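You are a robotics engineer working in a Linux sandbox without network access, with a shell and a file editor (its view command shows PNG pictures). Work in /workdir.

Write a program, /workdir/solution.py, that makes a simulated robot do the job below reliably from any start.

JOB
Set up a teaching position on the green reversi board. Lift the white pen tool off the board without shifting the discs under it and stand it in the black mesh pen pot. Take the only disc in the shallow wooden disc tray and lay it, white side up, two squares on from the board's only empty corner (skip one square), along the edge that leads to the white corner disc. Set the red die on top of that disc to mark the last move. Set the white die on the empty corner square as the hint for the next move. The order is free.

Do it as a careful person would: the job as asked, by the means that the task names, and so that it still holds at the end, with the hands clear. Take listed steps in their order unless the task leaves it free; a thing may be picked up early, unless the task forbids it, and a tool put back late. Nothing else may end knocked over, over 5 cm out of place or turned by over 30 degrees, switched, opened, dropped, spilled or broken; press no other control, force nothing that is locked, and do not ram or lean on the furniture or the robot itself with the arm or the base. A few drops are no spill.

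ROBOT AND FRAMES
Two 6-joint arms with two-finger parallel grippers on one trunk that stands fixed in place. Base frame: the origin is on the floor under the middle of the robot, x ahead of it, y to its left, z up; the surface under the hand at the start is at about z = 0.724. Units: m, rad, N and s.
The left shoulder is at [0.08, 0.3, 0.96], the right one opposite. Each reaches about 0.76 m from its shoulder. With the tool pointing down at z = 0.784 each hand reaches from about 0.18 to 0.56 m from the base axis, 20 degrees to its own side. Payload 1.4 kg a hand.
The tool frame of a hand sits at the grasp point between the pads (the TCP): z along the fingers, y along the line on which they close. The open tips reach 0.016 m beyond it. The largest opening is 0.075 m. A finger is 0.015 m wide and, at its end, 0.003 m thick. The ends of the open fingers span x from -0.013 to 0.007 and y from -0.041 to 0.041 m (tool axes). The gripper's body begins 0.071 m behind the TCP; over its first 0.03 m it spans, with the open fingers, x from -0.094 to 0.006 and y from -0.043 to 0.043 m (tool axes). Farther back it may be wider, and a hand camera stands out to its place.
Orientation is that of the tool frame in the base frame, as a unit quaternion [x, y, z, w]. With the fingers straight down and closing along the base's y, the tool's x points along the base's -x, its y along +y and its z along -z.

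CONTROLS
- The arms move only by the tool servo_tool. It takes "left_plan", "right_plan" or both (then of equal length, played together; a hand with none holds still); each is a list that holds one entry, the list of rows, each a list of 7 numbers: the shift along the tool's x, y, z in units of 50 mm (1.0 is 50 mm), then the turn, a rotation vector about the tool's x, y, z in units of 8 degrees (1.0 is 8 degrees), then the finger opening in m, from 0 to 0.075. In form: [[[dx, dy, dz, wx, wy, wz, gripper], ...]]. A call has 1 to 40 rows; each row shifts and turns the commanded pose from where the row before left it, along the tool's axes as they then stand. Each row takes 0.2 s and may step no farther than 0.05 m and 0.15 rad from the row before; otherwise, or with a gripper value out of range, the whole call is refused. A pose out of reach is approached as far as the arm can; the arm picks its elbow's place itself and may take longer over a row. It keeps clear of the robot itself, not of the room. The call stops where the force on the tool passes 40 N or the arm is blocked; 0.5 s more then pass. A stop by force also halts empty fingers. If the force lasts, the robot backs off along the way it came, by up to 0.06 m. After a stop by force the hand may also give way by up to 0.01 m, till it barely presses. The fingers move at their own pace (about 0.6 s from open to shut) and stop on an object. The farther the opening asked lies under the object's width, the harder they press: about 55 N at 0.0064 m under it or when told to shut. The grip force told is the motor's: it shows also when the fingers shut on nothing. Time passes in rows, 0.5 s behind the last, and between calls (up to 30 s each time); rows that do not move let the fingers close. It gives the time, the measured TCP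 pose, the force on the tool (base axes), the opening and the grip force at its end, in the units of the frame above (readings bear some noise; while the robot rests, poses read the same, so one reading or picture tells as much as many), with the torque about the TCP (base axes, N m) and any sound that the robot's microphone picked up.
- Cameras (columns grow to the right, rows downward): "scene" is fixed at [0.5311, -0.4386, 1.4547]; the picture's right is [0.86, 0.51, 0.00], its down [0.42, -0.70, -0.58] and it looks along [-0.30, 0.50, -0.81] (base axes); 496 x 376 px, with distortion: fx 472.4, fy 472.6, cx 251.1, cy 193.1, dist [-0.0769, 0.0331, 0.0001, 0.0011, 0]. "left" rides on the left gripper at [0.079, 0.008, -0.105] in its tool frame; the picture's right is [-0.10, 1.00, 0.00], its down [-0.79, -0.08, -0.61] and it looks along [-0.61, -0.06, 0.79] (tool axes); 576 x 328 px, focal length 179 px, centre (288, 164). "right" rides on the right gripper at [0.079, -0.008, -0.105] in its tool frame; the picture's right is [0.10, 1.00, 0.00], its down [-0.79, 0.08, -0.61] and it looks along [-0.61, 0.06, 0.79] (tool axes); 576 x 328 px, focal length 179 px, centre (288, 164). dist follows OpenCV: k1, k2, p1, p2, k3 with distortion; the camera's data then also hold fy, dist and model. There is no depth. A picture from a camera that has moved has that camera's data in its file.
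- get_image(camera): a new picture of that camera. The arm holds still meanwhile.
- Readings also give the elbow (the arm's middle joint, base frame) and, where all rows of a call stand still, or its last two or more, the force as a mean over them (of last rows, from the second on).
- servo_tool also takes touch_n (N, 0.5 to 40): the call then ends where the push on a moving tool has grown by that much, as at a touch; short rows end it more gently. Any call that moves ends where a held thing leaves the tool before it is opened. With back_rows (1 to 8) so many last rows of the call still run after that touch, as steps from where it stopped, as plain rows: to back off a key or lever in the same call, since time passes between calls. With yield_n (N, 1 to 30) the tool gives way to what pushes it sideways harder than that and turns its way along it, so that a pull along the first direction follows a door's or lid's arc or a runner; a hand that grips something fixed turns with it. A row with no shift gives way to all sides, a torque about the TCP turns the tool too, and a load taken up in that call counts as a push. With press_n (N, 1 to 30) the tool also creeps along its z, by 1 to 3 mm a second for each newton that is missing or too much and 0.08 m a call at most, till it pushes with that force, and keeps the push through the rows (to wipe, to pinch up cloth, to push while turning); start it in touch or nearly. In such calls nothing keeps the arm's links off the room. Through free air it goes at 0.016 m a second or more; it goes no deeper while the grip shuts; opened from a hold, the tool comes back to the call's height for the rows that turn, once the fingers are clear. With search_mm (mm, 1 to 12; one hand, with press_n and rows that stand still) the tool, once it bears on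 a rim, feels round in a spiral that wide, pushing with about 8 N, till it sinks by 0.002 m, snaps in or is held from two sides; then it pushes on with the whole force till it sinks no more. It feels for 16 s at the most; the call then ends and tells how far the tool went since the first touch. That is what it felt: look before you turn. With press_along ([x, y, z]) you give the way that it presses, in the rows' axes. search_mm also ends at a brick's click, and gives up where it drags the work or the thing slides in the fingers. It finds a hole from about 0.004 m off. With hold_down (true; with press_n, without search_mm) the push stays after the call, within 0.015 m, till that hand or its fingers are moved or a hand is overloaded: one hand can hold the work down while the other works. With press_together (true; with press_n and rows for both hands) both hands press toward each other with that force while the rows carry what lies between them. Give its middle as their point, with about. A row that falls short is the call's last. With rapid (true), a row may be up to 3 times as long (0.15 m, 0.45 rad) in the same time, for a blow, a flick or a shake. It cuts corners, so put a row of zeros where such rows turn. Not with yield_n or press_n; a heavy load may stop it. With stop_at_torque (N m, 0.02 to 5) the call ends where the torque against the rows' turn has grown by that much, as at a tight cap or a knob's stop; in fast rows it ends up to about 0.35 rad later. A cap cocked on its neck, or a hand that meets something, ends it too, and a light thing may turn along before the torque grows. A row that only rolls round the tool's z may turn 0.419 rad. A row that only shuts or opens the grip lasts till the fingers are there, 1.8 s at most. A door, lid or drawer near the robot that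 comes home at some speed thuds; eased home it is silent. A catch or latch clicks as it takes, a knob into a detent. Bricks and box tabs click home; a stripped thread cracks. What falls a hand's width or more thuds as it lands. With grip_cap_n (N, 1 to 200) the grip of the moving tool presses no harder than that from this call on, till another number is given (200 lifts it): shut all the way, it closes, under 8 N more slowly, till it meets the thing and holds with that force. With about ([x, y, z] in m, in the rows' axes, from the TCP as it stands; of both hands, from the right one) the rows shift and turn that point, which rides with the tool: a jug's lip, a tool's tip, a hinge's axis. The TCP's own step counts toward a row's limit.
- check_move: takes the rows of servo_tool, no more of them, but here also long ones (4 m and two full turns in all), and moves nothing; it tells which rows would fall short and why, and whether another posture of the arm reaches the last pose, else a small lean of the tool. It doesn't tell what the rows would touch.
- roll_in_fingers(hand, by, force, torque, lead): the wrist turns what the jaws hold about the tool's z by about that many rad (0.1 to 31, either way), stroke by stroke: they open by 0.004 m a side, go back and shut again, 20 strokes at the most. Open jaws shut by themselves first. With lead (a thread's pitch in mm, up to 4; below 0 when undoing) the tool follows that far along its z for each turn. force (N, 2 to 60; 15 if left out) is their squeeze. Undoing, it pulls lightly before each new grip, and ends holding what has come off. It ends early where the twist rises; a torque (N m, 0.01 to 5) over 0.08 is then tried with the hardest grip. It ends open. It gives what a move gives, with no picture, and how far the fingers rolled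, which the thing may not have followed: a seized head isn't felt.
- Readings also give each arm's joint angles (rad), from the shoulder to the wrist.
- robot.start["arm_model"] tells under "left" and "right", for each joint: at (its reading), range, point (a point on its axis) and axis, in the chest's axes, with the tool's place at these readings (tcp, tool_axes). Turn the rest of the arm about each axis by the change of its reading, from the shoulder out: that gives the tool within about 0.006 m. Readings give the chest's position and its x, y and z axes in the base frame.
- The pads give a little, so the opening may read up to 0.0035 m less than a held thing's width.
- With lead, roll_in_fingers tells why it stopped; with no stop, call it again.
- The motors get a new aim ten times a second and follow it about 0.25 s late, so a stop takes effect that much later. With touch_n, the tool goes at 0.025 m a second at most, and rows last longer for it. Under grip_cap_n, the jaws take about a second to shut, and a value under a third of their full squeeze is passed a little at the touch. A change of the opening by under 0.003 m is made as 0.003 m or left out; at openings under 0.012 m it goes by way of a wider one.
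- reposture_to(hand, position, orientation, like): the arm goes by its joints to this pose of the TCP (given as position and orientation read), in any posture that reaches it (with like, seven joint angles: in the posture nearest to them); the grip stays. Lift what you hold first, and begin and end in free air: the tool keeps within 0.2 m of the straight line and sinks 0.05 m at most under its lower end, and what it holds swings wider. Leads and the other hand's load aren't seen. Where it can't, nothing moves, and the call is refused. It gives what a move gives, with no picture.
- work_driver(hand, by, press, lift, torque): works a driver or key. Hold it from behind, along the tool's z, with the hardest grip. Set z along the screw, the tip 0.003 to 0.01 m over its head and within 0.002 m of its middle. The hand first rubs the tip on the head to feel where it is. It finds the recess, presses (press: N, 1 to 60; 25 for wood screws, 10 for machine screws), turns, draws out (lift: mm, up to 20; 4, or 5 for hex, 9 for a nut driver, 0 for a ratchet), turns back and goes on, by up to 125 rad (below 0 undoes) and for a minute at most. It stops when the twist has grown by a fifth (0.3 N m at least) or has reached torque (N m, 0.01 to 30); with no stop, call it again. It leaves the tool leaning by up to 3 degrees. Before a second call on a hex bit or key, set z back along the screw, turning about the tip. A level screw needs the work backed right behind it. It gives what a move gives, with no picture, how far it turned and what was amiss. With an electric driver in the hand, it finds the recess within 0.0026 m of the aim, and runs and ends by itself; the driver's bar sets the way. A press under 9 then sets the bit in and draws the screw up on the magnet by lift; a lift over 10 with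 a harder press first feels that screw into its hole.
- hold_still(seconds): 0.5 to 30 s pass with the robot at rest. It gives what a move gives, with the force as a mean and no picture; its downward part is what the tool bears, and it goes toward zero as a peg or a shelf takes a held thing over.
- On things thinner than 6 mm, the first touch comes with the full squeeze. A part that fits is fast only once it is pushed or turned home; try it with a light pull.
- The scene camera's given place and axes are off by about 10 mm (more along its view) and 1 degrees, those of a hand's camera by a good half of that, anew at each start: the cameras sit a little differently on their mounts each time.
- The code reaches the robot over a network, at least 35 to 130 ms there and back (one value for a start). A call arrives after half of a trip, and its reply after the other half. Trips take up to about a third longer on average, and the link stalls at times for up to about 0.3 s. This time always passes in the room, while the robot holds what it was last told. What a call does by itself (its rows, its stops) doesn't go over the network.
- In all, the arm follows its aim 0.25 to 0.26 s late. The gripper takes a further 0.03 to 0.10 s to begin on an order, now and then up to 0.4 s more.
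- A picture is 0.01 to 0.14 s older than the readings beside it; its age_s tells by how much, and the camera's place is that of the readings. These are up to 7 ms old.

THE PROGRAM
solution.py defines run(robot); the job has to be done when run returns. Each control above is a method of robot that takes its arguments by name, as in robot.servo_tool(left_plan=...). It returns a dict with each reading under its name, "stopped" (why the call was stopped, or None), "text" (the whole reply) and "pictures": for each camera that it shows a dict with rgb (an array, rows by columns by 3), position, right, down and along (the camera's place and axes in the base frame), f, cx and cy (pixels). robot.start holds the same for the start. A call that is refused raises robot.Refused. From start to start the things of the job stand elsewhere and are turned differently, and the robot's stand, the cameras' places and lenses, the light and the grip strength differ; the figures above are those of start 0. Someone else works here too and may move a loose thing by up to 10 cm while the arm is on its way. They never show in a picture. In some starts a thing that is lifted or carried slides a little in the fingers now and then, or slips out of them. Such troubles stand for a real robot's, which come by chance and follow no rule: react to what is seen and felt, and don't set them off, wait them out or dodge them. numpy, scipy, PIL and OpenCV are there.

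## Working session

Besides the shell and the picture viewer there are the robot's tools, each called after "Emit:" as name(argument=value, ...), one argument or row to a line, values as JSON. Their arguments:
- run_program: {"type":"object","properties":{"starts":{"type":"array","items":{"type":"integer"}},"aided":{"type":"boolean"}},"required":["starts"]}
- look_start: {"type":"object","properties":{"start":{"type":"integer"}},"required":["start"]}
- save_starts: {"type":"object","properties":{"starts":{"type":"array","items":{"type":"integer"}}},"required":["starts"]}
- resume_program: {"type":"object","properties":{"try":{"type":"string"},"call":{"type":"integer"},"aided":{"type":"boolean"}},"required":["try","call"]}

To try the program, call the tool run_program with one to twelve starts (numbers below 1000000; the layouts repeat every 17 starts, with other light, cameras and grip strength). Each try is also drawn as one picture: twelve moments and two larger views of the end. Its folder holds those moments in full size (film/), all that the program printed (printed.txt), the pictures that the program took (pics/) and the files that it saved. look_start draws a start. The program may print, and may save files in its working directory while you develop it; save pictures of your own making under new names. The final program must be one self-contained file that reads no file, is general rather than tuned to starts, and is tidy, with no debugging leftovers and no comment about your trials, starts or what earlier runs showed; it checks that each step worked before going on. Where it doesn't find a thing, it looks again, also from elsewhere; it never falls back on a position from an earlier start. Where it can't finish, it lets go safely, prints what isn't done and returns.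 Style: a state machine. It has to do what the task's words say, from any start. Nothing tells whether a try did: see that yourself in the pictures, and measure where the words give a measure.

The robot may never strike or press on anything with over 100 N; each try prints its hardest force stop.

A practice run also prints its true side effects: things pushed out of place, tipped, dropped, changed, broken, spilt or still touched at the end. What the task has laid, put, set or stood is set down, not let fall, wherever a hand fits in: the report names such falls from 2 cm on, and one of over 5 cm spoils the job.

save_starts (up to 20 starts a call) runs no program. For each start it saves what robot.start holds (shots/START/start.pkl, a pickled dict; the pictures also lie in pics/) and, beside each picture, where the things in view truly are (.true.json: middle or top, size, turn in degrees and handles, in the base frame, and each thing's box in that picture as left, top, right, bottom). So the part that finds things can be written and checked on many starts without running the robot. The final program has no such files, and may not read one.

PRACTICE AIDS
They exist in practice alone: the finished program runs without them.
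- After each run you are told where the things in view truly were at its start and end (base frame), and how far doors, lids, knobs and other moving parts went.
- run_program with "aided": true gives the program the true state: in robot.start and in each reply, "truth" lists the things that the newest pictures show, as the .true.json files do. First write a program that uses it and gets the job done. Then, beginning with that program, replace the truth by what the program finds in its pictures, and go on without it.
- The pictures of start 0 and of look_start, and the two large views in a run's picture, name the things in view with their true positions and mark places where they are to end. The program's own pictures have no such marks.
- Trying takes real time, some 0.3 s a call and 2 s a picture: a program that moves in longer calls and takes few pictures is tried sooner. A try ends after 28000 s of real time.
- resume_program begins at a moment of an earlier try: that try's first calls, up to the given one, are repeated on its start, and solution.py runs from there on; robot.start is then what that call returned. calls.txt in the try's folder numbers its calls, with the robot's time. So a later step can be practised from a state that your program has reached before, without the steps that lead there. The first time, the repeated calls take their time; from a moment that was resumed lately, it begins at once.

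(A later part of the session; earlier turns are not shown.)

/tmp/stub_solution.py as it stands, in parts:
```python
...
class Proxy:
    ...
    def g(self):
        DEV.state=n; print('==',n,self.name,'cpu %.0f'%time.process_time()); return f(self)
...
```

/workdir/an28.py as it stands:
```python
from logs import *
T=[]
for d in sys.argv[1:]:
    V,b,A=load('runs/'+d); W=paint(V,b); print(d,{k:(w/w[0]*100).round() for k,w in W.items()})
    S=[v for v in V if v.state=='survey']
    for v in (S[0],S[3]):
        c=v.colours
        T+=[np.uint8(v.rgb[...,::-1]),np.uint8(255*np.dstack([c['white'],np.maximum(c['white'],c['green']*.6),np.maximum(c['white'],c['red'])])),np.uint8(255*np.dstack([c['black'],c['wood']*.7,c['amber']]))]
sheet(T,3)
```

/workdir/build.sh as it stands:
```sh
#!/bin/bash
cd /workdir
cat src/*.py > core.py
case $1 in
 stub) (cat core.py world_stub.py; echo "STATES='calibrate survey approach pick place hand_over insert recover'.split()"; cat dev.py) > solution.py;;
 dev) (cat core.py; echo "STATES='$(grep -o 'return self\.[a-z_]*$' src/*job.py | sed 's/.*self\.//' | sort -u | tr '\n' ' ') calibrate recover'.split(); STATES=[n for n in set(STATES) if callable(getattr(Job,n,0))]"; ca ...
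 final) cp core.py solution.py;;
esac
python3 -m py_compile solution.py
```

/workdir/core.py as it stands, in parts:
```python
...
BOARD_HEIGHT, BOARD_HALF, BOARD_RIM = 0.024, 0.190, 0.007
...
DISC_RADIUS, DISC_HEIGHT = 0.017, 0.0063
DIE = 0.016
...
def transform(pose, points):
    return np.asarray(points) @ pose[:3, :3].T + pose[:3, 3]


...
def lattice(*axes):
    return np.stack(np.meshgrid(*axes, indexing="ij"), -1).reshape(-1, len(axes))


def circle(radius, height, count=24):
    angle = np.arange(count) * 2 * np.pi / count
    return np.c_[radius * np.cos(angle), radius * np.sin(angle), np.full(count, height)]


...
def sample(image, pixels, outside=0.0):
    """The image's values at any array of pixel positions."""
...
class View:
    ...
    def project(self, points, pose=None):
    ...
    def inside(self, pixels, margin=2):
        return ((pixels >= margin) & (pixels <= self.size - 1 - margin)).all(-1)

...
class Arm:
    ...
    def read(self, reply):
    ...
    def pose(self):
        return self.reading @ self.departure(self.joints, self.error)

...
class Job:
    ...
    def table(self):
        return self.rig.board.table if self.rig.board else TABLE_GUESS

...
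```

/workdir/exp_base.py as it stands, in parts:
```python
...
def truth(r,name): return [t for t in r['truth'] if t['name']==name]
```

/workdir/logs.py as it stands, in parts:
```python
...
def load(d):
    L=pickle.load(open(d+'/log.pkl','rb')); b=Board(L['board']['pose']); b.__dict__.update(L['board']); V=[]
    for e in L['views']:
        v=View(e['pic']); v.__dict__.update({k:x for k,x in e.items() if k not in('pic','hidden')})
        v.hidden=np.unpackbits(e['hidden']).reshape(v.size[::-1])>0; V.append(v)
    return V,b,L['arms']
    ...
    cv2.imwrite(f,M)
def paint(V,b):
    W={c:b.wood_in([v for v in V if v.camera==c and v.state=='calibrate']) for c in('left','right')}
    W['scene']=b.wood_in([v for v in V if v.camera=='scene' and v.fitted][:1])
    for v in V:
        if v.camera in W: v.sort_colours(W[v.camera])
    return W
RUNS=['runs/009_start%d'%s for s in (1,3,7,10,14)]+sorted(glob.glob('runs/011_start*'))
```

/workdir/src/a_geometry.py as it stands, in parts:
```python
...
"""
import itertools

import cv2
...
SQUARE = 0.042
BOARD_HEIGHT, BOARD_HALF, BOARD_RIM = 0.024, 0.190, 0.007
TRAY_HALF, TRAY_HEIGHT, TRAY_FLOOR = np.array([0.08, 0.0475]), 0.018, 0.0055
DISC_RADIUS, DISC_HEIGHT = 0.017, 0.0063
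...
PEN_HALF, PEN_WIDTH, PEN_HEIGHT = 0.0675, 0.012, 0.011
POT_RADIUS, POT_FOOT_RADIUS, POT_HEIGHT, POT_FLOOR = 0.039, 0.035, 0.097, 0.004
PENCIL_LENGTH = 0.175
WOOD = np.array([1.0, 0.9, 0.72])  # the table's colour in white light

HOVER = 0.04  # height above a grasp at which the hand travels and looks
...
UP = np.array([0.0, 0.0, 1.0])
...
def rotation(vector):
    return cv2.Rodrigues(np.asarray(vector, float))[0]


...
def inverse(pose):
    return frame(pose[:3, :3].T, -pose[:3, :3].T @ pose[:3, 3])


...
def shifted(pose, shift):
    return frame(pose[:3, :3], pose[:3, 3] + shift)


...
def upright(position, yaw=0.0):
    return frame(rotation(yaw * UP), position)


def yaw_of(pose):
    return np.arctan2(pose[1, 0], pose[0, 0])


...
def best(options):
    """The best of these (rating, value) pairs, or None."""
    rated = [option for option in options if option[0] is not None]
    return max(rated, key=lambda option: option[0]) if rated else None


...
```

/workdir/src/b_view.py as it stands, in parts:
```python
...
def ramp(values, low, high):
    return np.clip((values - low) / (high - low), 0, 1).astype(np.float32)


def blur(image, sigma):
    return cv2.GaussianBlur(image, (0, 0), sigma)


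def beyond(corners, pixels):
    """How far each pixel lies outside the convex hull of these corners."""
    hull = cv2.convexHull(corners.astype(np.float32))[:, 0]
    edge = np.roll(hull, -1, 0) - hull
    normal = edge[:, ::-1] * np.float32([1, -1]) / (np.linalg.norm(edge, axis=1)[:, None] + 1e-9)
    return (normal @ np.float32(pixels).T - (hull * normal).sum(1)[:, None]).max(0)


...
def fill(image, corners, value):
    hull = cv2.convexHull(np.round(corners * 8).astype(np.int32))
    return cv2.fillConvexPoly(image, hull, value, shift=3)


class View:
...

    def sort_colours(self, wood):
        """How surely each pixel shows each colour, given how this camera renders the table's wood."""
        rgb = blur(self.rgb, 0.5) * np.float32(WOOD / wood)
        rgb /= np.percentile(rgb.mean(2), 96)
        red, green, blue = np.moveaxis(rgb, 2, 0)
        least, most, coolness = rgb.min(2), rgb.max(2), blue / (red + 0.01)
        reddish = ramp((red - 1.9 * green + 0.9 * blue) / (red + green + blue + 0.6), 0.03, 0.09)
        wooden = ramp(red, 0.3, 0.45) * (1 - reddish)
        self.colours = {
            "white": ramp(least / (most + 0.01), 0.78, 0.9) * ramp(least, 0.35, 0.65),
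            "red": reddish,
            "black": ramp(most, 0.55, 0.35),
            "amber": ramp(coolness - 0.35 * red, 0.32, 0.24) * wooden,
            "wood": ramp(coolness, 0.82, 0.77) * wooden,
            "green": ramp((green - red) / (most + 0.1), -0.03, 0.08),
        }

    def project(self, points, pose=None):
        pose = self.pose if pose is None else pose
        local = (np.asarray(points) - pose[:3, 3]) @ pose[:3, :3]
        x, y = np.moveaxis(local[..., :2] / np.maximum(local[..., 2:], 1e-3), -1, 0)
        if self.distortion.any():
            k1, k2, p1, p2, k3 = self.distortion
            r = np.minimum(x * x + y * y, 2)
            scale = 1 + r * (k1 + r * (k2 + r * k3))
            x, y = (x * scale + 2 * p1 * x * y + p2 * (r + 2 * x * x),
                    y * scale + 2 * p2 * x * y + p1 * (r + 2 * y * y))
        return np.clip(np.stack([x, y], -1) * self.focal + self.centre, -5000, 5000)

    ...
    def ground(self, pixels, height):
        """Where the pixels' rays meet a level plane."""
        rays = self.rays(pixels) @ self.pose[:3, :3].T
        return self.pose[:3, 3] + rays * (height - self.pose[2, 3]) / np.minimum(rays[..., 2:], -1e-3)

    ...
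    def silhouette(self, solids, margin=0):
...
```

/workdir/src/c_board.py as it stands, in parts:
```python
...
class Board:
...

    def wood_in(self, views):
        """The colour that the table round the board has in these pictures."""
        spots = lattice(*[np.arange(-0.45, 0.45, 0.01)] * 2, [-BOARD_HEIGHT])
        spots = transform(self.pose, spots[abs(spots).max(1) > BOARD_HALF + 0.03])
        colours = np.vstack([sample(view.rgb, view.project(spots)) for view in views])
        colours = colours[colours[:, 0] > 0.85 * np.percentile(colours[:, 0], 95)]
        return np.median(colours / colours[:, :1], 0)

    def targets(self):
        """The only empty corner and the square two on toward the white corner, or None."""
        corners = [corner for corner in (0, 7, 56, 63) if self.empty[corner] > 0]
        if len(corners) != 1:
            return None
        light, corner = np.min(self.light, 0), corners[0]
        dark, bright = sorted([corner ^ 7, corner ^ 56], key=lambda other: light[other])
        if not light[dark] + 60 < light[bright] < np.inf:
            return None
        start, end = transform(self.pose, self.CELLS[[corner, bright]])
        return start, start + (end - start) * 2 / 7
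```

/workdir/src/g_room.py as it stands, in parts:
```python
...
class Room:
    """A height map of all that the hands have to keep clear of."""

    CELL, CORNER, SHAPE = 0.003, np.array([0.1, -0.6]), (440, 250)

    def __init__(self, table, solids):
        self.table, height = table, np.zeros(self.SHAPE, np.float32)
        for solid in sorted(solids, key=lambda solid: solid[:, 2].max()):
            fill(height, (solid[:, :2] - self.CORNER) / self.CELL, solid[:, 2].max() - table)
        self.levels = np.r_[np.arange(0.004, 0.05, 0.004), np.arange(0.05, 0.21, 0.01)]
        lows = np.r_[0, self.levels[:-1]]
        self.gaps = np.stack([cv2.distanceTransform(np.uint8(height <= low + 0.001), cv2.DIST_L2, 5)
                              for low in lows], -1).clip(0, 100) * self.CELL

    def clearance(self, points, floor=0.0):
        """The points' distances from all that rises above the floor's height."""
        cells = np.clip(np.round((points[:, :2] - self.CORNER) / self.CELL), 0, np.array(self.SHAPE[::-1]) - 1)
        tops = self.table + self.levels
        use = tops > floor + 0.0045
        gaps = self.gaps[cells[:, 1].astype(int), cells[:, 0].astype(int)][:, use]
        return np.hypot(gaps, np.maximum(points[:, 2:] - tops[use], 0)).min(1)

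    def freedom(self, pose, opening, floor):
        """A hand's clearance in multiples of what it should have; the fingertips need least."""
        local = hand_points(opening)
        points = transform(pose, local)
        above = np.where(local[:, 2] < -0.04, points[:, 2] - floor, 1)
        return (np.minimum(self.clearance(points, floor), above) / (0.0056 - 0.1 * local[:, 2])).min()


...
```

View /workdir/v/m.png

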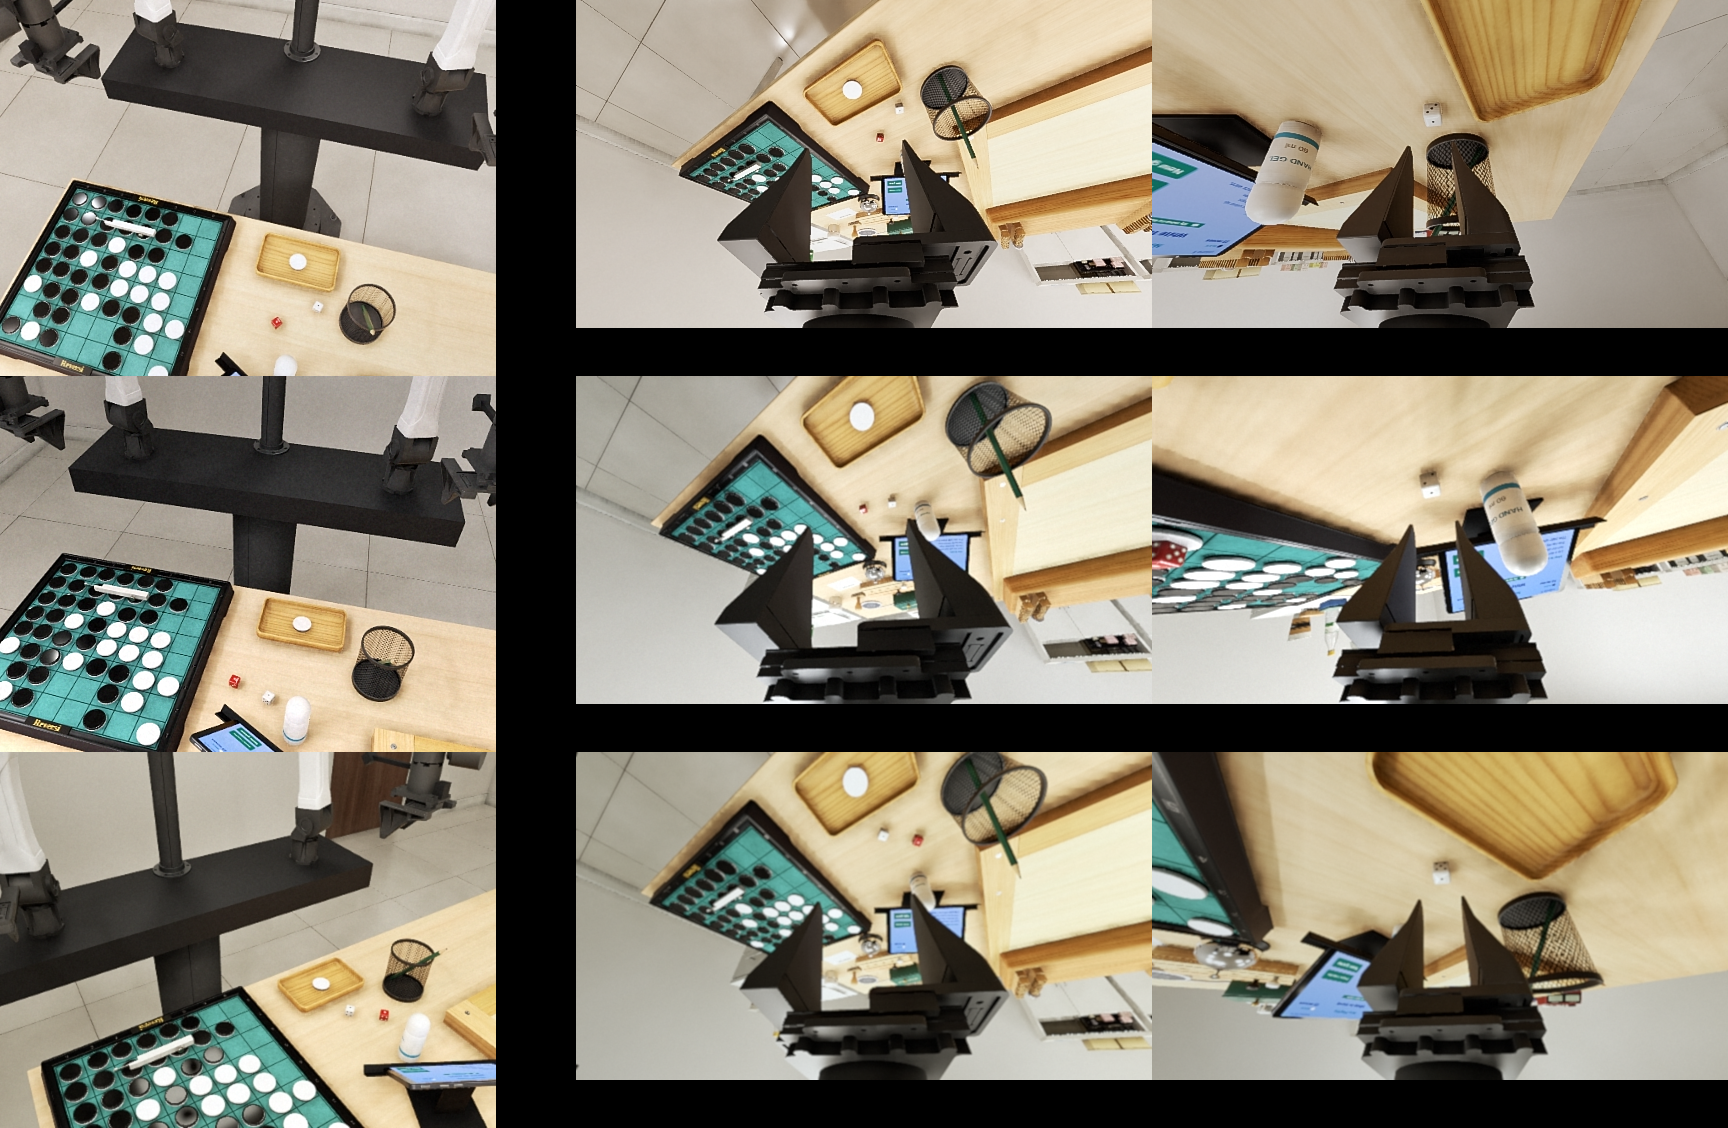

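```bash
cd /workdir && cat > an32.py <<'E'
from logs import *
np.set_printoptions(precision=2)
def white_in(b,views):
    faces=transform(b.pose,(b.CELLS[b.empty<0][:,None]+circle(0.007,DISC_HEIGHT,6)).reshape(-1,3))
    col=np.vstack([sample(v.rgb,v.project(faces)) for v in views if v.fitted])
    col=col[col.min(1)>0.85*np.percentile(col.min(1),95)]
    return np.median(col,0)
for d in ['runs/008_start0']+RUNS:
    V,b,A=load(d); out=[]
    for c in ('scene','left','right'):
        W=white_in(b,[v for v in V if v.camera==c and (v.state=='calibrate' or c=='scene')][:6]); w=W/W[0]
        die=[];tab=[];tray=[]
        for v in V:
            if v.camera==c and v.state in('survey','approach','pick') and 'white die' in v.truth and v.truth['white die'][2,3]<b.table+0.005:
                p=v.project(transform(v.truth['white die'],circle(0.004,DIE,12))); q=v.project(transform(v.truth['white die'],circle(0.03,0,24)))
                if not v.inside(p).all() or sample(np.float32(v.hidden),p).any() or np.linalg.norm(v.pose[:3,3]-v.truth['white die'][:3,3])>(1 if c=='scene' else 0.35): continue
                f=sample(v.rgb,p)/w; g=sample(v.rgb,q)/w; g=g[g[:,0]>100]
                if not len(g): continue
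                die.append(np.median(f[:,2]/f[:,0])); tab.append(np.median(g[:,2]/g[:,0]))
        out.append('%s W %3.0f %s '%(c[0],W[0],w[1:])+('die %.2f %.2f tab %.2f %.2f'%(min(die),np.median(die),np.median(tab),max(tab)) if die else ' '*27))
    print(d[-8:],' | '.join(out))
E
python3 an32.py
```

```text
8_start0 s W 222 [1.05 1.09]                             | l W 219 [1.12 1.16] die 0.97 1.01 tab 0.77 0.77 | r W 252 [0.98 0.97]                            
9_start1 s W 239 [0.98 0.95] die 0.98 0.98 tab 0.75 0.75 | l W 255 [1.   0.99] die 0.86 0.93 tab 0.65 0.69 | r W 248 [1.01 1.01]                            
9_start3 s W 255 [1. 1.] die 0.94 0.94 tab 0.74 0.74 | l W 255 [1. 1.] die 0.80 0.98 tab 0.69 0.78 | r W 239 [1.03 1.05]                            
9_start7 s W 251 [0.95 0.93] die 0.96 0.96 tab 0.67 0.68 | l W 231 [0.97 0.93] die 0.91 0.97 tab 0.68 0.70 | r W 250 [1.01 1.01]                            
_start10 s W 227 [1.01 1.01] die 0.97 0.97 tab 0.76 0.77 | l W 238 [0.97 0.96] die 0.94 0.96 tab 0.74 0.76 | r W 254 [0.99 0.97]                            
_start14 s W 254 [0.97 0.94] die 0.94 0.94 tab 0.72 0.73 | l W 248 [0.96 0.93] die 0.87 0.96 tab 0.69 0.70 | r W 252 [0.99 0.96]                            
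start100 s W 255 [0.97 0.92] die 0.94 0.94 tab 0.70 0.70 | l W 233 [0.99 0.99] die 0.95 0.97 tab 0.72 0.72 | r W 245 [0.99 0.98]                            
start101 s W 232 [1.03 1.05] die 0.96 0.96 tab 0.69 0.69 | l W 249 [0.97 0.96] die 0.96 0.97 tab 0.70 0.71 | r W 255 [1.   0.98] die 0.87 0.93 tab 0.66 0.67
start102 s W 231 [0.99 1.01] die 0.97 0.97 tab 0.73 0.73 | l W 228 [0.98 0.99] die 0.92 0.98 tab 0.73 0.74 | r W 237 [0.99 1.  ]                            
start103 s W 254 [1. 1.] die 0.97 0.97 tab 0.77 0.77 | l W 252 [1.01 1.01] die 0.90 0.99 tab 0.77 0.79 | r W 247 [1.03 1.03]                            
start104 s W 252 [1. 1.] die 0.95 0.96 tab 0.76 0.76 | l W 235 [1.03 1.03] die 0.86 0.97 tab 0.74 0.75 | r W 254 [1. 1.]                            
start105 s W 237 [1.01 1.  ] die 0.98 0.98 tab 0.77 0.78 | l W 247 [1.02 1.03] die 0.97 0.98 tab 0.73 0.77 | r W 250 [0.99 0.99]                            
start106 s W 253 [0.99 1.  ]                             | l W 241 [0.98 0.97] die 0.94 0.98 tab 0.73 0.77 | r W 254 [0.96 0.94]                            
start107 s W 254 [0.99 0.96] die 0.97 0.97 tab 0.73 0.74 | l W 255 [1. 1.] die 0.88 0.97 tab 0.71 0.76 | r W 255 [1. 1.]                            
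start108 s W 246 [1.01 1.02] die 0.97 0.97 tab 0.76 0.76 | l W 238 [1. 1.] die 0.91 0.97 tab 0.75 0.76 | r W 255 [1. 1.] die 0.98 0.98 tab 0.77 0.77
start109 s W 250 [0.98 0.97] die 0.96 0.97 tab 0.73 0.73 | l W 219 [1.02 1.03]                             | r W 253 [1. 1.] die 0.90 0.96 tab 0.73 0.75
start110 s W 255 [1. 1.] die 0.99 0.99 tab 0.74 0.75 | l W 214 [1.01 1.01]                             | r W 235 [1.   0.98]                            
start115 s W 249 [1.   1.02] die 0.98 0.98 tab 0.79 0.79 | l W 220 [1. 1.] die 0.92 0.95 tab 0.72 0.75 | r W 250 [1.02 1.02] die 0.99 1.00 tab 0.69 0.80
```

```bash
cd /workdir && cat > an32.py <<'E'
from logs import *
np.set_printoptions(precision=2)
def white_in(b,views):
    faces=transform(b.pose,(b.CELLS[b.empty<0][:,None]+circle(0.007,DISC_HEIGHT,6)).reshape(-1,3))
    col=np.vstack([sample(v.rgb,v.project(faces)) for v in views if v.fitted])
    col=col[col.min(1)>0.85*np.percentile(col.min(1),95)]
    return np.median(col,0)
def wood(v,b,w):
    spots=lattice(*[np.arange(-0.45,0.45,0.01)]*2,[-BOARD_HEIGHT]); spots=transform(b.pose,spots[abs(spots).max(1)>BOARD_HALF+0.02])
    col=sample(v.rgb,v.project(spots))/w; col=col[col[:,0]>0.7*np.percentile(v.rgb[...,0],96)]
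    c=col[:,2]/col[:,0]; c=c[(c>0.6)&(c<0.92)]
    return np.percentile(c,40) if len(c)>20 else np.nan
for d in ['runs/008_start0']+RUNS:
    V,b,A=load(d); out=[]
    for c in ('scene','left','right'):
        W=white_in(b,[v for v in V if v.camera==c and (v.state=='calibrate' or c=='scene')][:6]); w=W/W[0]
        tab=[];est=[]
        for v in V:
            if v.camera==c and v.state in('survey','approach','pick') and 'white die' in v.truth and v.truth['white die'][2,3]<b.table+0.005:
                p=v.project(transform(v.truth['white die'],circle(0.004,DIE,12))); q=v.project(transform(v.truth['white die'],circle(0.03,0,24)))
                if not v.inside(p).all() or sample(np.float32(v.hidden),p).any() or np.linalg.norm(v.pose[:3,3]-v.truth['white die'][:3,3])>(1 if c=='scene' else 0.35): continue
                g=sample(v.rgb,q)/w; g=g[g[:,0]>100]
                if not len(g): continue
                tab.append(np.median(g[:,2]/g[:,0])); est.append(wood(v,b,w))
        e=np.subtract(est,tab)
        out.append(c[0]+(' tab %.2f est-tab %.2f %.2f %.2f'%(np.median(tab),e.min(),np.median(e),e.max()) if tab else ' '*32))
    print(d[-8:],' | '.join(out))
E
python3 an32.py
```

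```text
8_start0 s                                 | l tab 0.77 est-tab -0.02 0.00 0.05 | r                                
9_start1 s tab 0.75 est-tab 0.10 0.11 0.11 | l tab 0.65 est-tab 0.03 0.06 0.11 | r                                
9_start3 s tab 0.74 est-tab 0.05 0.05 0.06 | l tab 0.69 est-tab -0.03 0.03 0.26 | r                                
9_start7 s tab 0.67 est-tab 0.10 0.12 0.12 | l tab 0.68 est-tab 0.02 0.17 0.28 | r                                
_start10 s tab 0.76 est-tab 0.10 0.11 0.11 | l tab 0.74 est-tab -0.02 0.02 0.12 | r                                
_start14 s tab 0.72 est-tab 0.09 0.09 0.10 | l tab 0.69 est-tab -0.01 0.02 0.09 | r                                
start100 s tab 0.70 est-tab 0.05 0.05 0.05 | l tab 0.72 est-tab -0.01 -0.01 0.08 | r                                
start101 s tab 0.69 est-tab 0.13 0.14 0.14 | l tab 0.70 est-tab -0.01 -0.00 0.02 | r tab 0.66 est-tab 0.02 0.04 0.15
start102 s tab 0.73 est-tab 0.13 0.13 0.13 | l tab 0.73 est-tab -0.01 0.01 0.06 | r                                
start103 s tab 0.77 est-tab 0.00 0.01 0.01 | l tab 0.77 est-tab -0.02 0.00 0.04 | r                                
start104 s tab 0.76 est-tab 0.05 0.05 0.06 | l tab 0.74 est-tab -0.01 -0.00 0.05 | r                                
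start105 s tab 0.77 est-tab 0.12 0.12 0.12 | l tab 0.73 est-tab -0.01 0.01 0.06 | r                                
start106 s                                 | l tab 0.73 est-tab -0.02 0.01 0.08 | r                                
start107 s tab 0.73 est-tab 0.07 0.08 0.08 | l tab 0.71 est-tab -0.00 0.04 0.38 | r                                
start108 s tab 0.76 est-tab 0.11 0.11 0.11 | l tab 0.75 est-tab -0.02 -0.00 0.05 | r tab 0.77 est-tab -0.01 -0.01 -0.01
start109 s tab 0.73 est-tab 0.14 0.14 0.14 | l                                 | r tab 0.73 est-tab 0.00 0.03 0.10
start110 s tab 0.74 est-tab 0.12 0.12 0.12 | l                                 | r                                
start115 s tab 0.79 est-tab 0.09 0.09 0.09 | l tab 0.72 est-tab 0.00 0.04 0.07 | r tab 0.69 est-tab 0.00 0.12 0.23
```

```bash
cd /workdir && python3 - <<'E'
s=open('src/c_board.py').read()
old=s[s.index("    def wood_in(self, views):"):s.index("    def targets(self):")]
new='''    def white_in(self, views):
        """The colour that the white discs have in these pictures."""
        faces = (self.CELLS[self.empty < 0][:, None] + circle(0.007, DISC_HEIGHT, 6)).reshape(-1, 3)
        colours = np.vstack([sample(view.rgb, view.project(transform(self.pose, faces))) for view in views])
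        colours = colours[colours.min(1) > 0.85 * np.percentile(colours.min(1), 95)]
        return np.median(colours[colours.max(1) <= np.percentile(colours.max(1), 50)], 0)

    def discs(self, white_only=False):
        """The discs as convex sets of points."""
        light = np.min(self.light, 0)
        known = light[np.isfinite(light)]
        chosen = (self.empty <= 0) & (not white_only or light > 0.75 * np.percentile(known, 90))
        return [transform(self.pose, cell + DISC) for cell in self.CELLS[chosen]]

'''
s=s.replace(old,new); open('src/c_board.py','w').write(s)

s=open('src/a_geometry.py').read()
s=s.replace("WOOD = np.array([1.0, 0.9, 0.72])  # the table's colour in white light\n","")
open('src/a_geometry.py','w').write(s)

s=open('src/b_view.py').read()
old=s[s.index("    def sort_colours"):s.index("    def project")]
new='''    def sort_colours(self, white):
        """How surely each pixel shows each colour, given how this camera renders white."""
        rgb = blur(self.rgb, 0.5) / np.float32(white)
        rgb /= np.percentile(rgb.mean(2), 96)
        red, green, blue = np.moveaxis(rgb, 2, 0)
        least, most, coolness = rgb.min(2), rgb.max(2), blue / (red + 0.01)
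        reddish = ramp((red - 1.9 * green + 0.9 * blue) / (red + green + blue + 0.6), 0.03, 0.09)
        wooden = ramp(red, 0.3, 0.45) * (1 - reddish)
        self.colours = {
            "white": ramp(least / (most + 0.01), 0.8, 0.9) * ramp(least, 0.35, 0.65),
            "red": reddish,
            "black": ramp(most, 0.55, 0.35),
            "amber": ramp(coolness - 0.35 * red, 0.32, 0.24) * wooden,
            "wood": ramp(coolness, 0.84, 0.78) * wooden,
            "green": ramp((green - red) / (most + 0.1), -0.03, 0.08),
        }

'''
s=s.replace(old,new); open('src/b_view.py','w').write(s)

s=open('logs.py').read()
old=s[s.index("def paint"):s.index("RUNS=")]
new='''def paint(V,b):
    W={c:b.white_in([v for v in V if v.camera==c and v.state=='calibrate' and v.fitted]) for c in('left','right')}
    W['scene']=b.white_in([v for v in V if v.camera=='scene' and v.fitted][:1])
    for v in V:
        if v.camera in W: v.sort_colours(W[v.camera])
    return W
'''
s=s.replace(old,new); open('logs.py','w').write(s)
E
cat > src/f_things.py <<'E'
# ---------------------------------------------------------------- things

class Shape:
    """How a thing looks: its face shows its colour, its other parts may. Its frame lies on its underside."""

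    def __init__(self, colour, face, parts, yaws):
        self.colour, self.face, self.parts, self.yaws = colour, face, parts, np.radians(yaws)
        self.points = np.vstack(parts)
        self.height = self.points[:, 2].max()
        self.length, self.width = np.ptp(self.points, axis=0)[:2]


class Thing(Shape):
    """A thing to be moved, with the ways in which the fingers may take it."""

    def __init__(self, colour, face, parts, yaws, gap, turns, rolls=(0,)):
        super().__init__(colour, face, parts, yaws)
        self.gap, self.turns, self.rolls = gap, np.arange(turns) * 2 * np.pi / turns, np.radians(rolls)


def box(half, height):
    return lattice([-half[0], half[0]], [-half[1], half[1]], [0, height])


def lid(solid):
    return solid[solid[:, 2] == solid[:, 2].max()]


def walls(half, thickness, height):
    """The four walls of a flat box."""
    return [box(half * (1 - axis) + thickness / 2 * axis, height) + side * np.r_[(half - thickness / 2) * axis, 0]
            for axis in np.eye(2) for side in (-1, 1)]


DISC = np.vstack([circle(DISC_RADIUS, 0), circle(DISC_RADIUS, DISC_HEIGHT)])
CUBE = box([DIE / 2] * 2, DIE)
PEN_BODY = lattice([-PEN_HALF, 0.026], [-PEN_WIDTH / 2, PEN_WIDTH / 2], [0, PEN_HEIGHT])
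PEN_POINT = lattice([0.026, PEN_HALF], [-0.003, 0.003], [0.0035, 0.0075])
POT = np.vstack([circle(POT_FOOT_RADIUS, 0), circle(POT_RADIUS, POT_HEIGHT)])
TRAY = box(TRAY_HALF, TRAY_HEIGHT)
DIE_ROLLS = (0, -8, 8, -16, 16, -24, 24)
THINGS = {
    "disc": Thing("white", lid(DISC), [DISC], [0], 0.0003, 18),
    "red die": Thing("red", CUBE, [CUBE], [0, 30, 60], 0.0025, 4, DIE_ROLLS),
    "white die": Thing("white", lid(CUBE), [CUBE], [0, 30, 60], 0.0025, 4, DIE_ROLLS),
    "pen": Thing("white", lid(PEN_BODY), [PEN_BODY, PEN_POINT], range(0, 360, 8), 0.003, 2),
}
SHAPES = {
    "tray": Shape("amber", TRAY, [TRAY], range(0, 180, 10)),
    "pot": Shape("black", circle(POT_FOOT_RADIUS, POT_FLOOR), [POT], [0]),
    **{name: THINGS[name] for name in ("red die", "pen", "disc", "white die")},
}


E
cat > src/g_see.py <<'E'
# ---------------------------------------------------------------- seeing

class Sighting:
    """The pixels round a shape in one picture: where they show its colour and where they lack it."""

    def __init__(self, view, shape, pose, evidence, room):
        self.view, self.shape = view, shape
        reach = 0.014 + 0.1 * shape.width
        corners = view.project(transform(pose, box([shape.length / 2 + reach, shape.width / 2 + reach], shape.height)))
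        rows, columns = np.nonzero(fill(np.zeros(view.size[::-1], np.uint8), corners, 1))
        self.stride = int(np.sqrt(len(rows) / 2500)) + 1
        self.pixels = np.c_[columns, rows][(rows % self.stride == 0) & (columns % self.stride == 0)]
        free = ~room.hides(view, self.pixels, pose[2, 3] + shape.face[:, 2].max()) if len(self.pixels) else 0
        self.shows, self.lacks = (image[self.pixels[:, 1], self.pixels[:, 0]] * free for image in evidence)
        outline = cv2.convexHull(np.float32(view.project(transform(pose, shape.face))))
        self.area = cv2.contourArea(outline) / self.stride ** 2 + 8
        self.margin = 1.5 + min(0.4 * shape.width, 0.012) * view.focal[0] / np.linalg.norm((view.pose - pose)[:3, 3])

    def outside(self, pose, solids):
        return np.min([beyond(self.view.project(transform(pose, solid)), self.pixels) for solid in solids], 0)

    def score(self, pose):
        face, parts = (np.clip(0.5 - self.outside(pose, solids) / (self.stride + 0.5), 0, 1)
                       for solids in ([self.shape.face], self.shape.parts))
        return (parts @ self.shows - face @ self.lacks) / self.area

    def verdict(self, pose):
        """The share of the face that is in sight, and by how much it has more of the colour than its surround."""
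        gap = self.outside(pose, self.shape.parts)
        face, ring = self.outside(pose, [self.shape.face]) < -0.5, (gap > 1.5) & (gap < self.margin)
        filled, spilt = (self.shows[zone].sum() / ((self.shows + self.lacks)[zone].sum() + 1) for zone in (face, ring))
        return (self.shows + self.lacks)[face].sum() / self.area, filled - spilt


def fit_shape(shape, sightings, guess):
    """The pose in the plane of the guess that fits the pictures best, and how convincing it is."""
    scale = np.array([0.005, 0.005, min(0.4, 0.012 / shape.length)])[:2 + (len(shape.yaws) > 1)]

    def moved(change):
        x, y, yaw = np.r_[change * scale, 0][:3]
        return guess @ upright([x, y, 0], yaw)

    def cost(change):
        return 0.002 * change @ change - sum(sighting.score(moved(change)) for sighting in sightings)

    change = np.zeros(len(scale))
    for size in (1.0, -0.6):
        simplex = change + size * np.vstack([0 * scale, np.eye(len(scale))])
        change = minimize(cost, change, method="Nelder-Mead",
                          options={"initial_simplex": simplex, "xatol": 0.04, "fatol": 1, "maxfev": 150}).x
    shares, contrasts = np.array([sighting.verdict(moved(change)) for sighting in sightings]).T
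    return moved(change), shares @ contrasts / max(shares.sum(), 0.4)


class World:
    """What lies where on the table."""

    STEP = 0.002
    PLANE = lattice(np.arange(0.15, 0.75, STEP), np.arange(-0.55, 0.6, STEP), [0]).reshape(300, -1, 3)

    def __init__(self, board):
        self.board, self.where, self.pencil, self.clutter = board, {}, None, []
        self.corner, self.square = board.targets()

    def solids(self, name):
        return [transform(self.where[name], part) for part in SHAPES[name].parts]

    def room(self, without):
        board = self.board
        slab = [box([BOARD_HALF] * 2, 0)] + walls(np.full(2, BOARD_HALF), BOARD_HALF - 4.03 * SQUARE, BOARD_RIM)
        solids = [transform(board.pose, solid) for solid in slab] + board.discs() + self.clutter
        for name in set(self.where) - {without}:
            parts = walls(TRAY_HALF, 0.005, TRAY_HEIGHT) if name == "tray" else SHAPES[name].parts
            solids += [transform(self.where[name], part) for part in parts]
        if self.pencil is not None:
            solids += [point + lattice(*[[-0.005, 0.005]] * 3) for point in self.pencil]
        return Room(board.table, solids)

    def on_board(self, points):
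        return abs(transform(inverse(self.board.pose), points)[..., :2]).max(-1) < BOARD_HALF

    def grounded(self, name, pose):
        """The pose, set down on what lies under it."""
        point, height = pose[:3, 3], self.board.table
        if self.on_board(point):
            discs = self.board.discs() + (self.solids("disc") if name != "disc" and "disc" in self.where else [])
            on_disc = name == "pen" or min(np.linalg.norm((disc.mean(0) - point)[:2]) for disc in discs) < DISC_RADIUS
            height = self.board.top + DISC_HEIGHT * on_disc
        elif name in THINGS and "tray" in self.where:
            height += TRAY_FLOOR * (abs(transform(inverse(self.where["tray"]), point)[:2]) < TRAY_HALF).all()
        return shifted(pose, (height - point[2]) * UP)

    def evidence(self, name, view):
        """Where a picture shows a thing's colour, unless another thing accounts for that, and where it doesn't."""
        colour = SHAPES[name].colour
        alike = [solid for other in self.where if other != name and SHAPES[other].colour == colour
                 for solid in self.solids(other)]
        if colour == "white":
            alike += self.board.discs(white_only=name == "pen")
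        elif colour == "black":
            alike.append(transform(self.board.pose, box([BOARD_HALF] * 2, -BOARD_HEIGHT)))
        shade = view.colours[colour]
        return shade * ~(view.hidden | view.silhouette(alike, 1)), (1 - shade) * ~view.hidden

    def candidates(self, name, views, evidence):
        """The poses at which a thing's face stands out most from its surround."""
        shape = SHAPES[name]
        level = self.board.table + 0.002 + shape.face[:, 2].mean() + BOARD_HEIGHT * self.on_board(self.PLANE)
        plane = self.PLANE + level[..., None] * UP
        shows, lacks = sum(sample(np.dstack(images), view.project(plane))
                           for view, images in zip(views, evidence)).transpose(2, 0, 1)
        shade, margin = (shows + 0.1) / (shows + lacks + 0.4), min(0.5 * shape.width, 0.014)
        span = int((shape.length * 0.7 + 2 * margin) / self.STEP)
        window, matches = lattice(*[np.arange(-span, span + 1) * self.STEP] * 2, [0]), []
        for yaw in shape.yaws:
            local = (window @ rotation(yaw * UP))[:, :2]
            face = beyond(shape.face[:, :2], local) < 0
            gap = np.min([beyond(part[:, :2], local) for part in shape.parts], 0)
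            ring = (gap > 0.003) & (gap < 0.003 + margin)
            kernel = np.float32(face / face.sum() - ring / ring.sum()).reshape(2 * span + 1, -1)
            matches.append(cv2.filter2D(shade, -1, kernel))
        match, yaws = np.max(matches, 0).ravel(), shape.yaws[np.argmax(matches, 0)].ravel()
        points = plane.reshape(-1, 3)
        for _ in range(3):
            peak = match.argmax()
            yield upright(points[peak], yaws[peak])
            match[np.linalg.norm(points - points[peak], axis=1) < shape.length] = -1

    def fit(self, name, views, evidence, guess):
        """How convincing the best pose near a guess is, and that pose."""
        shape, room, guess = SHAPES[name], self.room(name), self.grounded(name, guess)
        sightings = [Sighting(view, shape, guess, images, room) for view, images in zip(views, evidence)]
        sightings = [sighting for sighting in sightings if (sighting.shows + sighting.lacks).sum() > 10]
        if not sightings:
            return None, guess
        pose, quality = fit_shape(shape, sightings, guess)
        return quality, pose
E
git init -q 2>/dev/null; mv src/g_room.py src/g1_room.py; mv src/g_see.py src/g2_see.py
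python3 - <<'E'
s=open('/workdir/src/g1_room.py').read()
old=s[s.index("    def __init__(self, table, solids):"):s.index("    def freedom")]
new='''    LEVELS = np.r_[np.arange(0, 0.05, 0.004), np.arange(0.05, 0.21, 0.01)]

    def __init__(self, table, solids):
        self.table, self.height = table, np.zeros(self.SHAPE, np.float32)
        for solid in sorted(solids, key=lambda solid: solid[:, 2].max()):
            fill(self.height, (solid[:, :2] - self.CORNER) / self.CELL, solid[:, 2].max() - table)

    @functools.cached_property
    def gaps(self):
        return np.stack([cv2.distanceTransform(np.uint8(self.height <= level + 0.001), cv2.DIST_L2, 5)
                         for level in self.LEVELS[:-1]], -1).clip(0, 100) * self.CELL

    def cells(self, points):
        cells = np.clip(np.round((points[:, :2] - self.CORNER) / self.CELL), 0, np.array(self.SHAPE[::-1]) - 1)
        return tuple(cells.astype(int).T[::-1])

    def hides(self, view, pixels, height):
        """Whether something stands between the camera and what these pixels see at that height."""
        levels = self.LEVELS[self.table + self.LEVELS > height + 0.002]
        return np.any([self.height[self.cells(view.ground(pixels, self.table + level))] > level
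                       for level in levels[self.table + levels < view.pose[2, 3]]], 0)

    def clearance(self, points, floor=0.0):
        """The points' distances from all that rises above the floor's height."""
        tops = self.table + self.LEVELS[1:]
        use = tops > floor + 0.0045
        return np.hypot(self.gaps[self.cells(points)][:, use], np.maximum(points[:, 2:] - tops[use], 0)).min(1)

'''
s=s.replace("(440, 250)\n\n"+old,"(440, 250)\n"+new); open('/workdir/src/g1_room.py','w').write(s)
s=open('/workdir/src/a_geometry.py').read()
s=s.replace("import itertools\n","import functools\nimport itertools\n"); open('/workdir/src/a_geometry.py','w').write(s)
E
echo >> src/g2_see.py; echo >> src/g2_see.py
./build.sh final
cat > an33.py <<'E'
from logs import *
def err(n,p,t):
    d=inverse(t)@p; y=np.degrees(yaw_of(d)); per={'tray':180,'pen':360,'red die':90,'white die':90}.get(n)
    return '%5.1f %5.1f z%4.1f'%tuple(d[:3,3]*1e3)+(' %4.0f'%((y+per/2)%per-per/2) if per else '')
for d in (sys.argv[1:] or RUNS):
    V,b,A=load(d); paint(V,b); S=[v for v in V if v.state=='survey'][:5]; w=World(b); t0=time.time(); out=[]
    for n in SHAPES:
        E=[w.evidence(n,v) for v in S]; F=[w.fit(n,S,E,g) for g in w.candidates(n,S,E)]
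        q,p=best(F); w.where[n]=p
        out.append('%s %s %s'%(n[:1]+n[2],' '.join('%.2f'%(f[0] or 0) for f in F),err(n,p,S[-1].truth[n]) if n in S[-1].truth else ''))
    print(d[-3:],' | '.join(out),'%.0fs'%(time.time()-t0),flush=True)
E
python3 an33.py
```

```text
rt1 ta 0.62 0.62 0.59 -289.5 222.1 z 0.0    0 | pt 0.86 0.47 -0.01  -1.4  -0.0 z 0.0 | rd 0.68 0.00 0.06   1.2   0.5 z 0.0   -4 | pn 0.96 0.65 0.26   1.6  -1.9 z 0.3    0 | ds 0.95 0.46 0.27   0.6   2.0 z-5.0 | wi 0.82 0.40 0.38  -0.5   0.4 z 0.0    4 2s
rt3 ta 0.46 0.49 0.53 -422.9 218.6 z 0.0    0 | pt 0.82 0.37 0.16  -1.6   0.1 z 0.0 | rd 0.68 0.04 0.15   0.4   1.3 z 0.0   22 | pn 0.95 0.32 0.55   3.2  -1.1 z 0.3   -0 | ds 0.86 0.35 0.66   0.3   2.8 z-5.0 | wi 0.73 0.26 0.34  -0.5  -2.0 z 0.0   -4 2s
rt7 ta 0.69 0.27 0.20  -1.1  -0.6 z 0.0   -0 | pt 0.85 0.56 0.46  -1.7   1.4 z 0.0 | rd 0.79 0.00 0.00   0.9  -0.2 z 0.0   -4 | pn 0.93 0.54 0.41   0.9  -2.2 z 0.3   -0 | ds 0.99 0.67 0.32  -0.0   0.1 z 0.5 | wi 0.92 0.38 0.20   0.0   0.5 z 0.0    1 2s
t10 ta 0.81 0.25 0.26  -1.2  -0.6 z 0.0    0 | pt 0.87 0.55 0.24  -1.6   0.2 z 0.0 | rd 0.74 0.06 0.00  -0.4   0.8 z 0.0   -5 | pn 0.92 0.47 0.58 -36.6  -2.1 z 0.3 -180 | ds 0.98 0.62 0.43  -0.2   0.2 z 0.5 | wi 0.92 0.47 0.30  -0.8   0.0 z 0.0   -1 2s
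t14 ta 0.72 0.38 0.35  -0.3   0.7 z 0.0   -0 | pt 0.89 0.68 -0.06  -1.2  -1.5 z 0.0 | rd 0.72 0.00 0.08   1.0   0.0 z 0.0   -5 | pn 0.92 0.80 0.00   1.6  -2.2 z 0.3   -0 | ds 0.97 0.48 0.35  -0.4   0.4 z 0.5 | wi 0.89 0.36 0.38   0.7   0.4 z 0.0    0 2s
100 ta 0.73 0.21 0.14  -1.3   0.2 z 0.0    0 | pt 0.88 0.54 0.54  -1.0  -3.5 z 0.0 | rd 0.81 0.00 0.00   0.4  -0.3 z 0.0    9 | pn 0.95 0.50 0.30 -37.7  -2.6 z 0.3  180 | ds 0.99 0.38 0.35  -0.3  -0.1 z 0.5 | wi 0.93 0.47 0.35  -0.4  -0.8 z 0.0   -2 2s
101 ta 0.53 0.38 0.40  -3.0  -1.1 z 0.0   -0 | pt 0.83 0.32 0.49  -0.3  -1.3 z 0.0 | rd 0.74 0.13 0.10   0.5   0.6 z 0.0  -11 | pn 0.95 0.42 0.28   1.1  -2.1 z 0.3    0 | ds 0.98 0.32 0.27  -0.1  -0.1 z 0.5 | wi 0.86 0.16 0.21  -0.0  -0.0 z 0.0   -2 2s
102 ta 0.82 0.41 0.16  -0.4   0.7 z 0.0   -0 | pt 0.82 0.65 0.31  -0.3   0.7 z 0.0 | rd 0.79 0.00 0.00   0.0   0.8 z 0.0    4 | pn 0.94 0.93 0.45 -38.2  -2.6 z 0.3  179 | ds 0.98 0.57 0.33   0.0   0.0 z 0.5 | wi 0.91 0.62 0.44   0.8   0.5 z 0.0    2 2s
103 ta 0.85 0.27 0.26  -1.6  -0.7 z 0.0    0 | pt 0.87 0.41 0.26  -1.6  -2.1 z 0.0 | rd 0.66 0.00 0.00   0.1   0.6 z 0.0  -19 | pn 0.94 0.57 0.48   2.9  -2.1 z 0.3   -0 | ds 0.99 0.07 0.36  -0.1   0.1 z 0.5 | wi 0.94 0.11 0.42   0.0   1.2 z 0.0   -2 2s
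104 ta 0.83 0.53 0.47  -1.1   0.1 z 0.0   -0 | pt 0.89 0.56 0.45  -1.5  -2.2 z 0.0 | rd 0.62 0.00 0.00   0.5  -1.1 z 0.0   -1 | pn 0.91 0.57 0.59 -36.0  -1.9 z 0.3  179 | ds 0.98 0.51 0.31  -0.1   0.0 z 0.5 | wi 0.92 0.77 0.22  -0.9  -0.8 z 0.0    6 2s
105 ta 0.86 0.22 0.00  -0.9  -0.5 z 0.0    0 | pt 0.85 0.55 0.32   0.9  -2.7 z 0.0 | rd 0.75 0.00 0.75   0.7   0.2 z 0.0   11 | pn 0.93 0.64 0.28 -36.7  -1.6 z 0.3  180 | ds 0.97 0.04 0.36  -0.1  -0.3 z 0.5 | wi 0.95 0.35 0.46  -0.2  -0.4 z 0.0   -3 2s
106 ta 0.85 0.31 0.17  -1.2  -1.1 z 0.0   -0 | pt 0.89 0.36 0.42  -0.5  -2.9 z 0.0 | rd 0.76 0.00 0.00  -0.6  -0.1 z 0.0   -3 | pn 0.96 0.70 0.17   2.0  -2.1 z 0.3    0 | ds 0.98 0.32 0.33  -0.5   0.1 z 0.5 | wi 0.94 0.56 0.49   0.5  -0.5 z 0.0    3 2s
107 ta 0.72 0.37 0.29  -2.3  -0.2 z 0.0   -0 | pt 0.84 0.57 0.42  -0.8  -1.7 z 0.0 | rd 0.74 0.00 0.00   1.3  -0.4 z 0.0    7 | pn 0.98 0.48 0.74   2.9  -1.9 z 0.3    0 | ds 0.99 0.33 0.20  -0.1   0.2 z 0.5 | wi 0.95 0.35 0.31  -0.4  -0.9 z 0.0   -1 2s
108 ta 0.87 0.27 0.32  -0.7   0.2 z 0.0   -0 | pt 0.77 0.55 0.41  -1.8   2.1 z 0.0 | rd 0.74 0.00 0.00   0.3   1.5 z 0.0   -4 | pn 0.93 0.62 0.55 -39.6  -2.8 z 0.3  180 | ds 0.99 0.35 0.49  -0.3   0.1 z 0.5 | wi 0.88 0.51 0.46   1.5  -0.2 z 0.0    2 2s
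109 ta 0.73 0.38 0.26  -1.4  -0.3 z 0.0   -0 | pt 0.80 0.49 0.52  -0.6   0.2 z 0.0 | rd 0.84 0.00 0.00   0.4  -0.2 z 0.0   -4 | pn 0.95 0.52 0.68   0.6  -2.4 z 0.3   -0 | ds 0.98 0.23 0.56  -0.1   0.1 z 0.5 | wi 0.93 0.15 0.40   0.4   0.6 z 0.0   -1 2s
110 ta 0.78 0.22 0.16  -0.7   0.2 z 0.0   -0 | pt 0.85 0.50 0.43  -2.2  -0.6 z 0.0 | rd 0.72 0.00 0.05  -0.2  -1.9 z 0.0   19 | pn 0.93 0.45 0.53 -39.9  -2.2 z 0.3  180 | ds 0.99 0.42 0.66  -0.5   0.2 z 0.5 | wi 0.88 0.37 0.30  -0.6  -0.4 z 0.0   -1 2s
115 ta 0.76 0.38 0.24  -3.4  -1.2 z 0.0    0 | pt 0.71 0.56 0.40  -1.1   1.3 z 0.0 | rd 0.72 0.01 0.00   1.0  -0.4 z 0.0   15 | pn 0.93 0.60 0.06 -37.8  -2.4 z 0.3  180 | ds 0.95 0.48 0.24  -0.5   0.6 z 0.5 | wi 0.91 0.44 0.63  -0.5   1.5 z 0.0    3 2s
```

```bash
cd /workdir && python3 an28.py 009_start1 009_start3 2>&1 | tail -3
```

```text
009_start1 {'left': array([100., 100.,  99.], dtype=float32), 'right': array([100., 101., 101.], dtype=float32), 'scene': array([100.,  98.,  95.], dtype=float32)}
009_start3 {'left': array([100., 100., 100.], dtype=float32), 'right': array([100., 102., 102.], dtype=float32), 'scene': array([100., 100., 100.], dtype=float32)}
```

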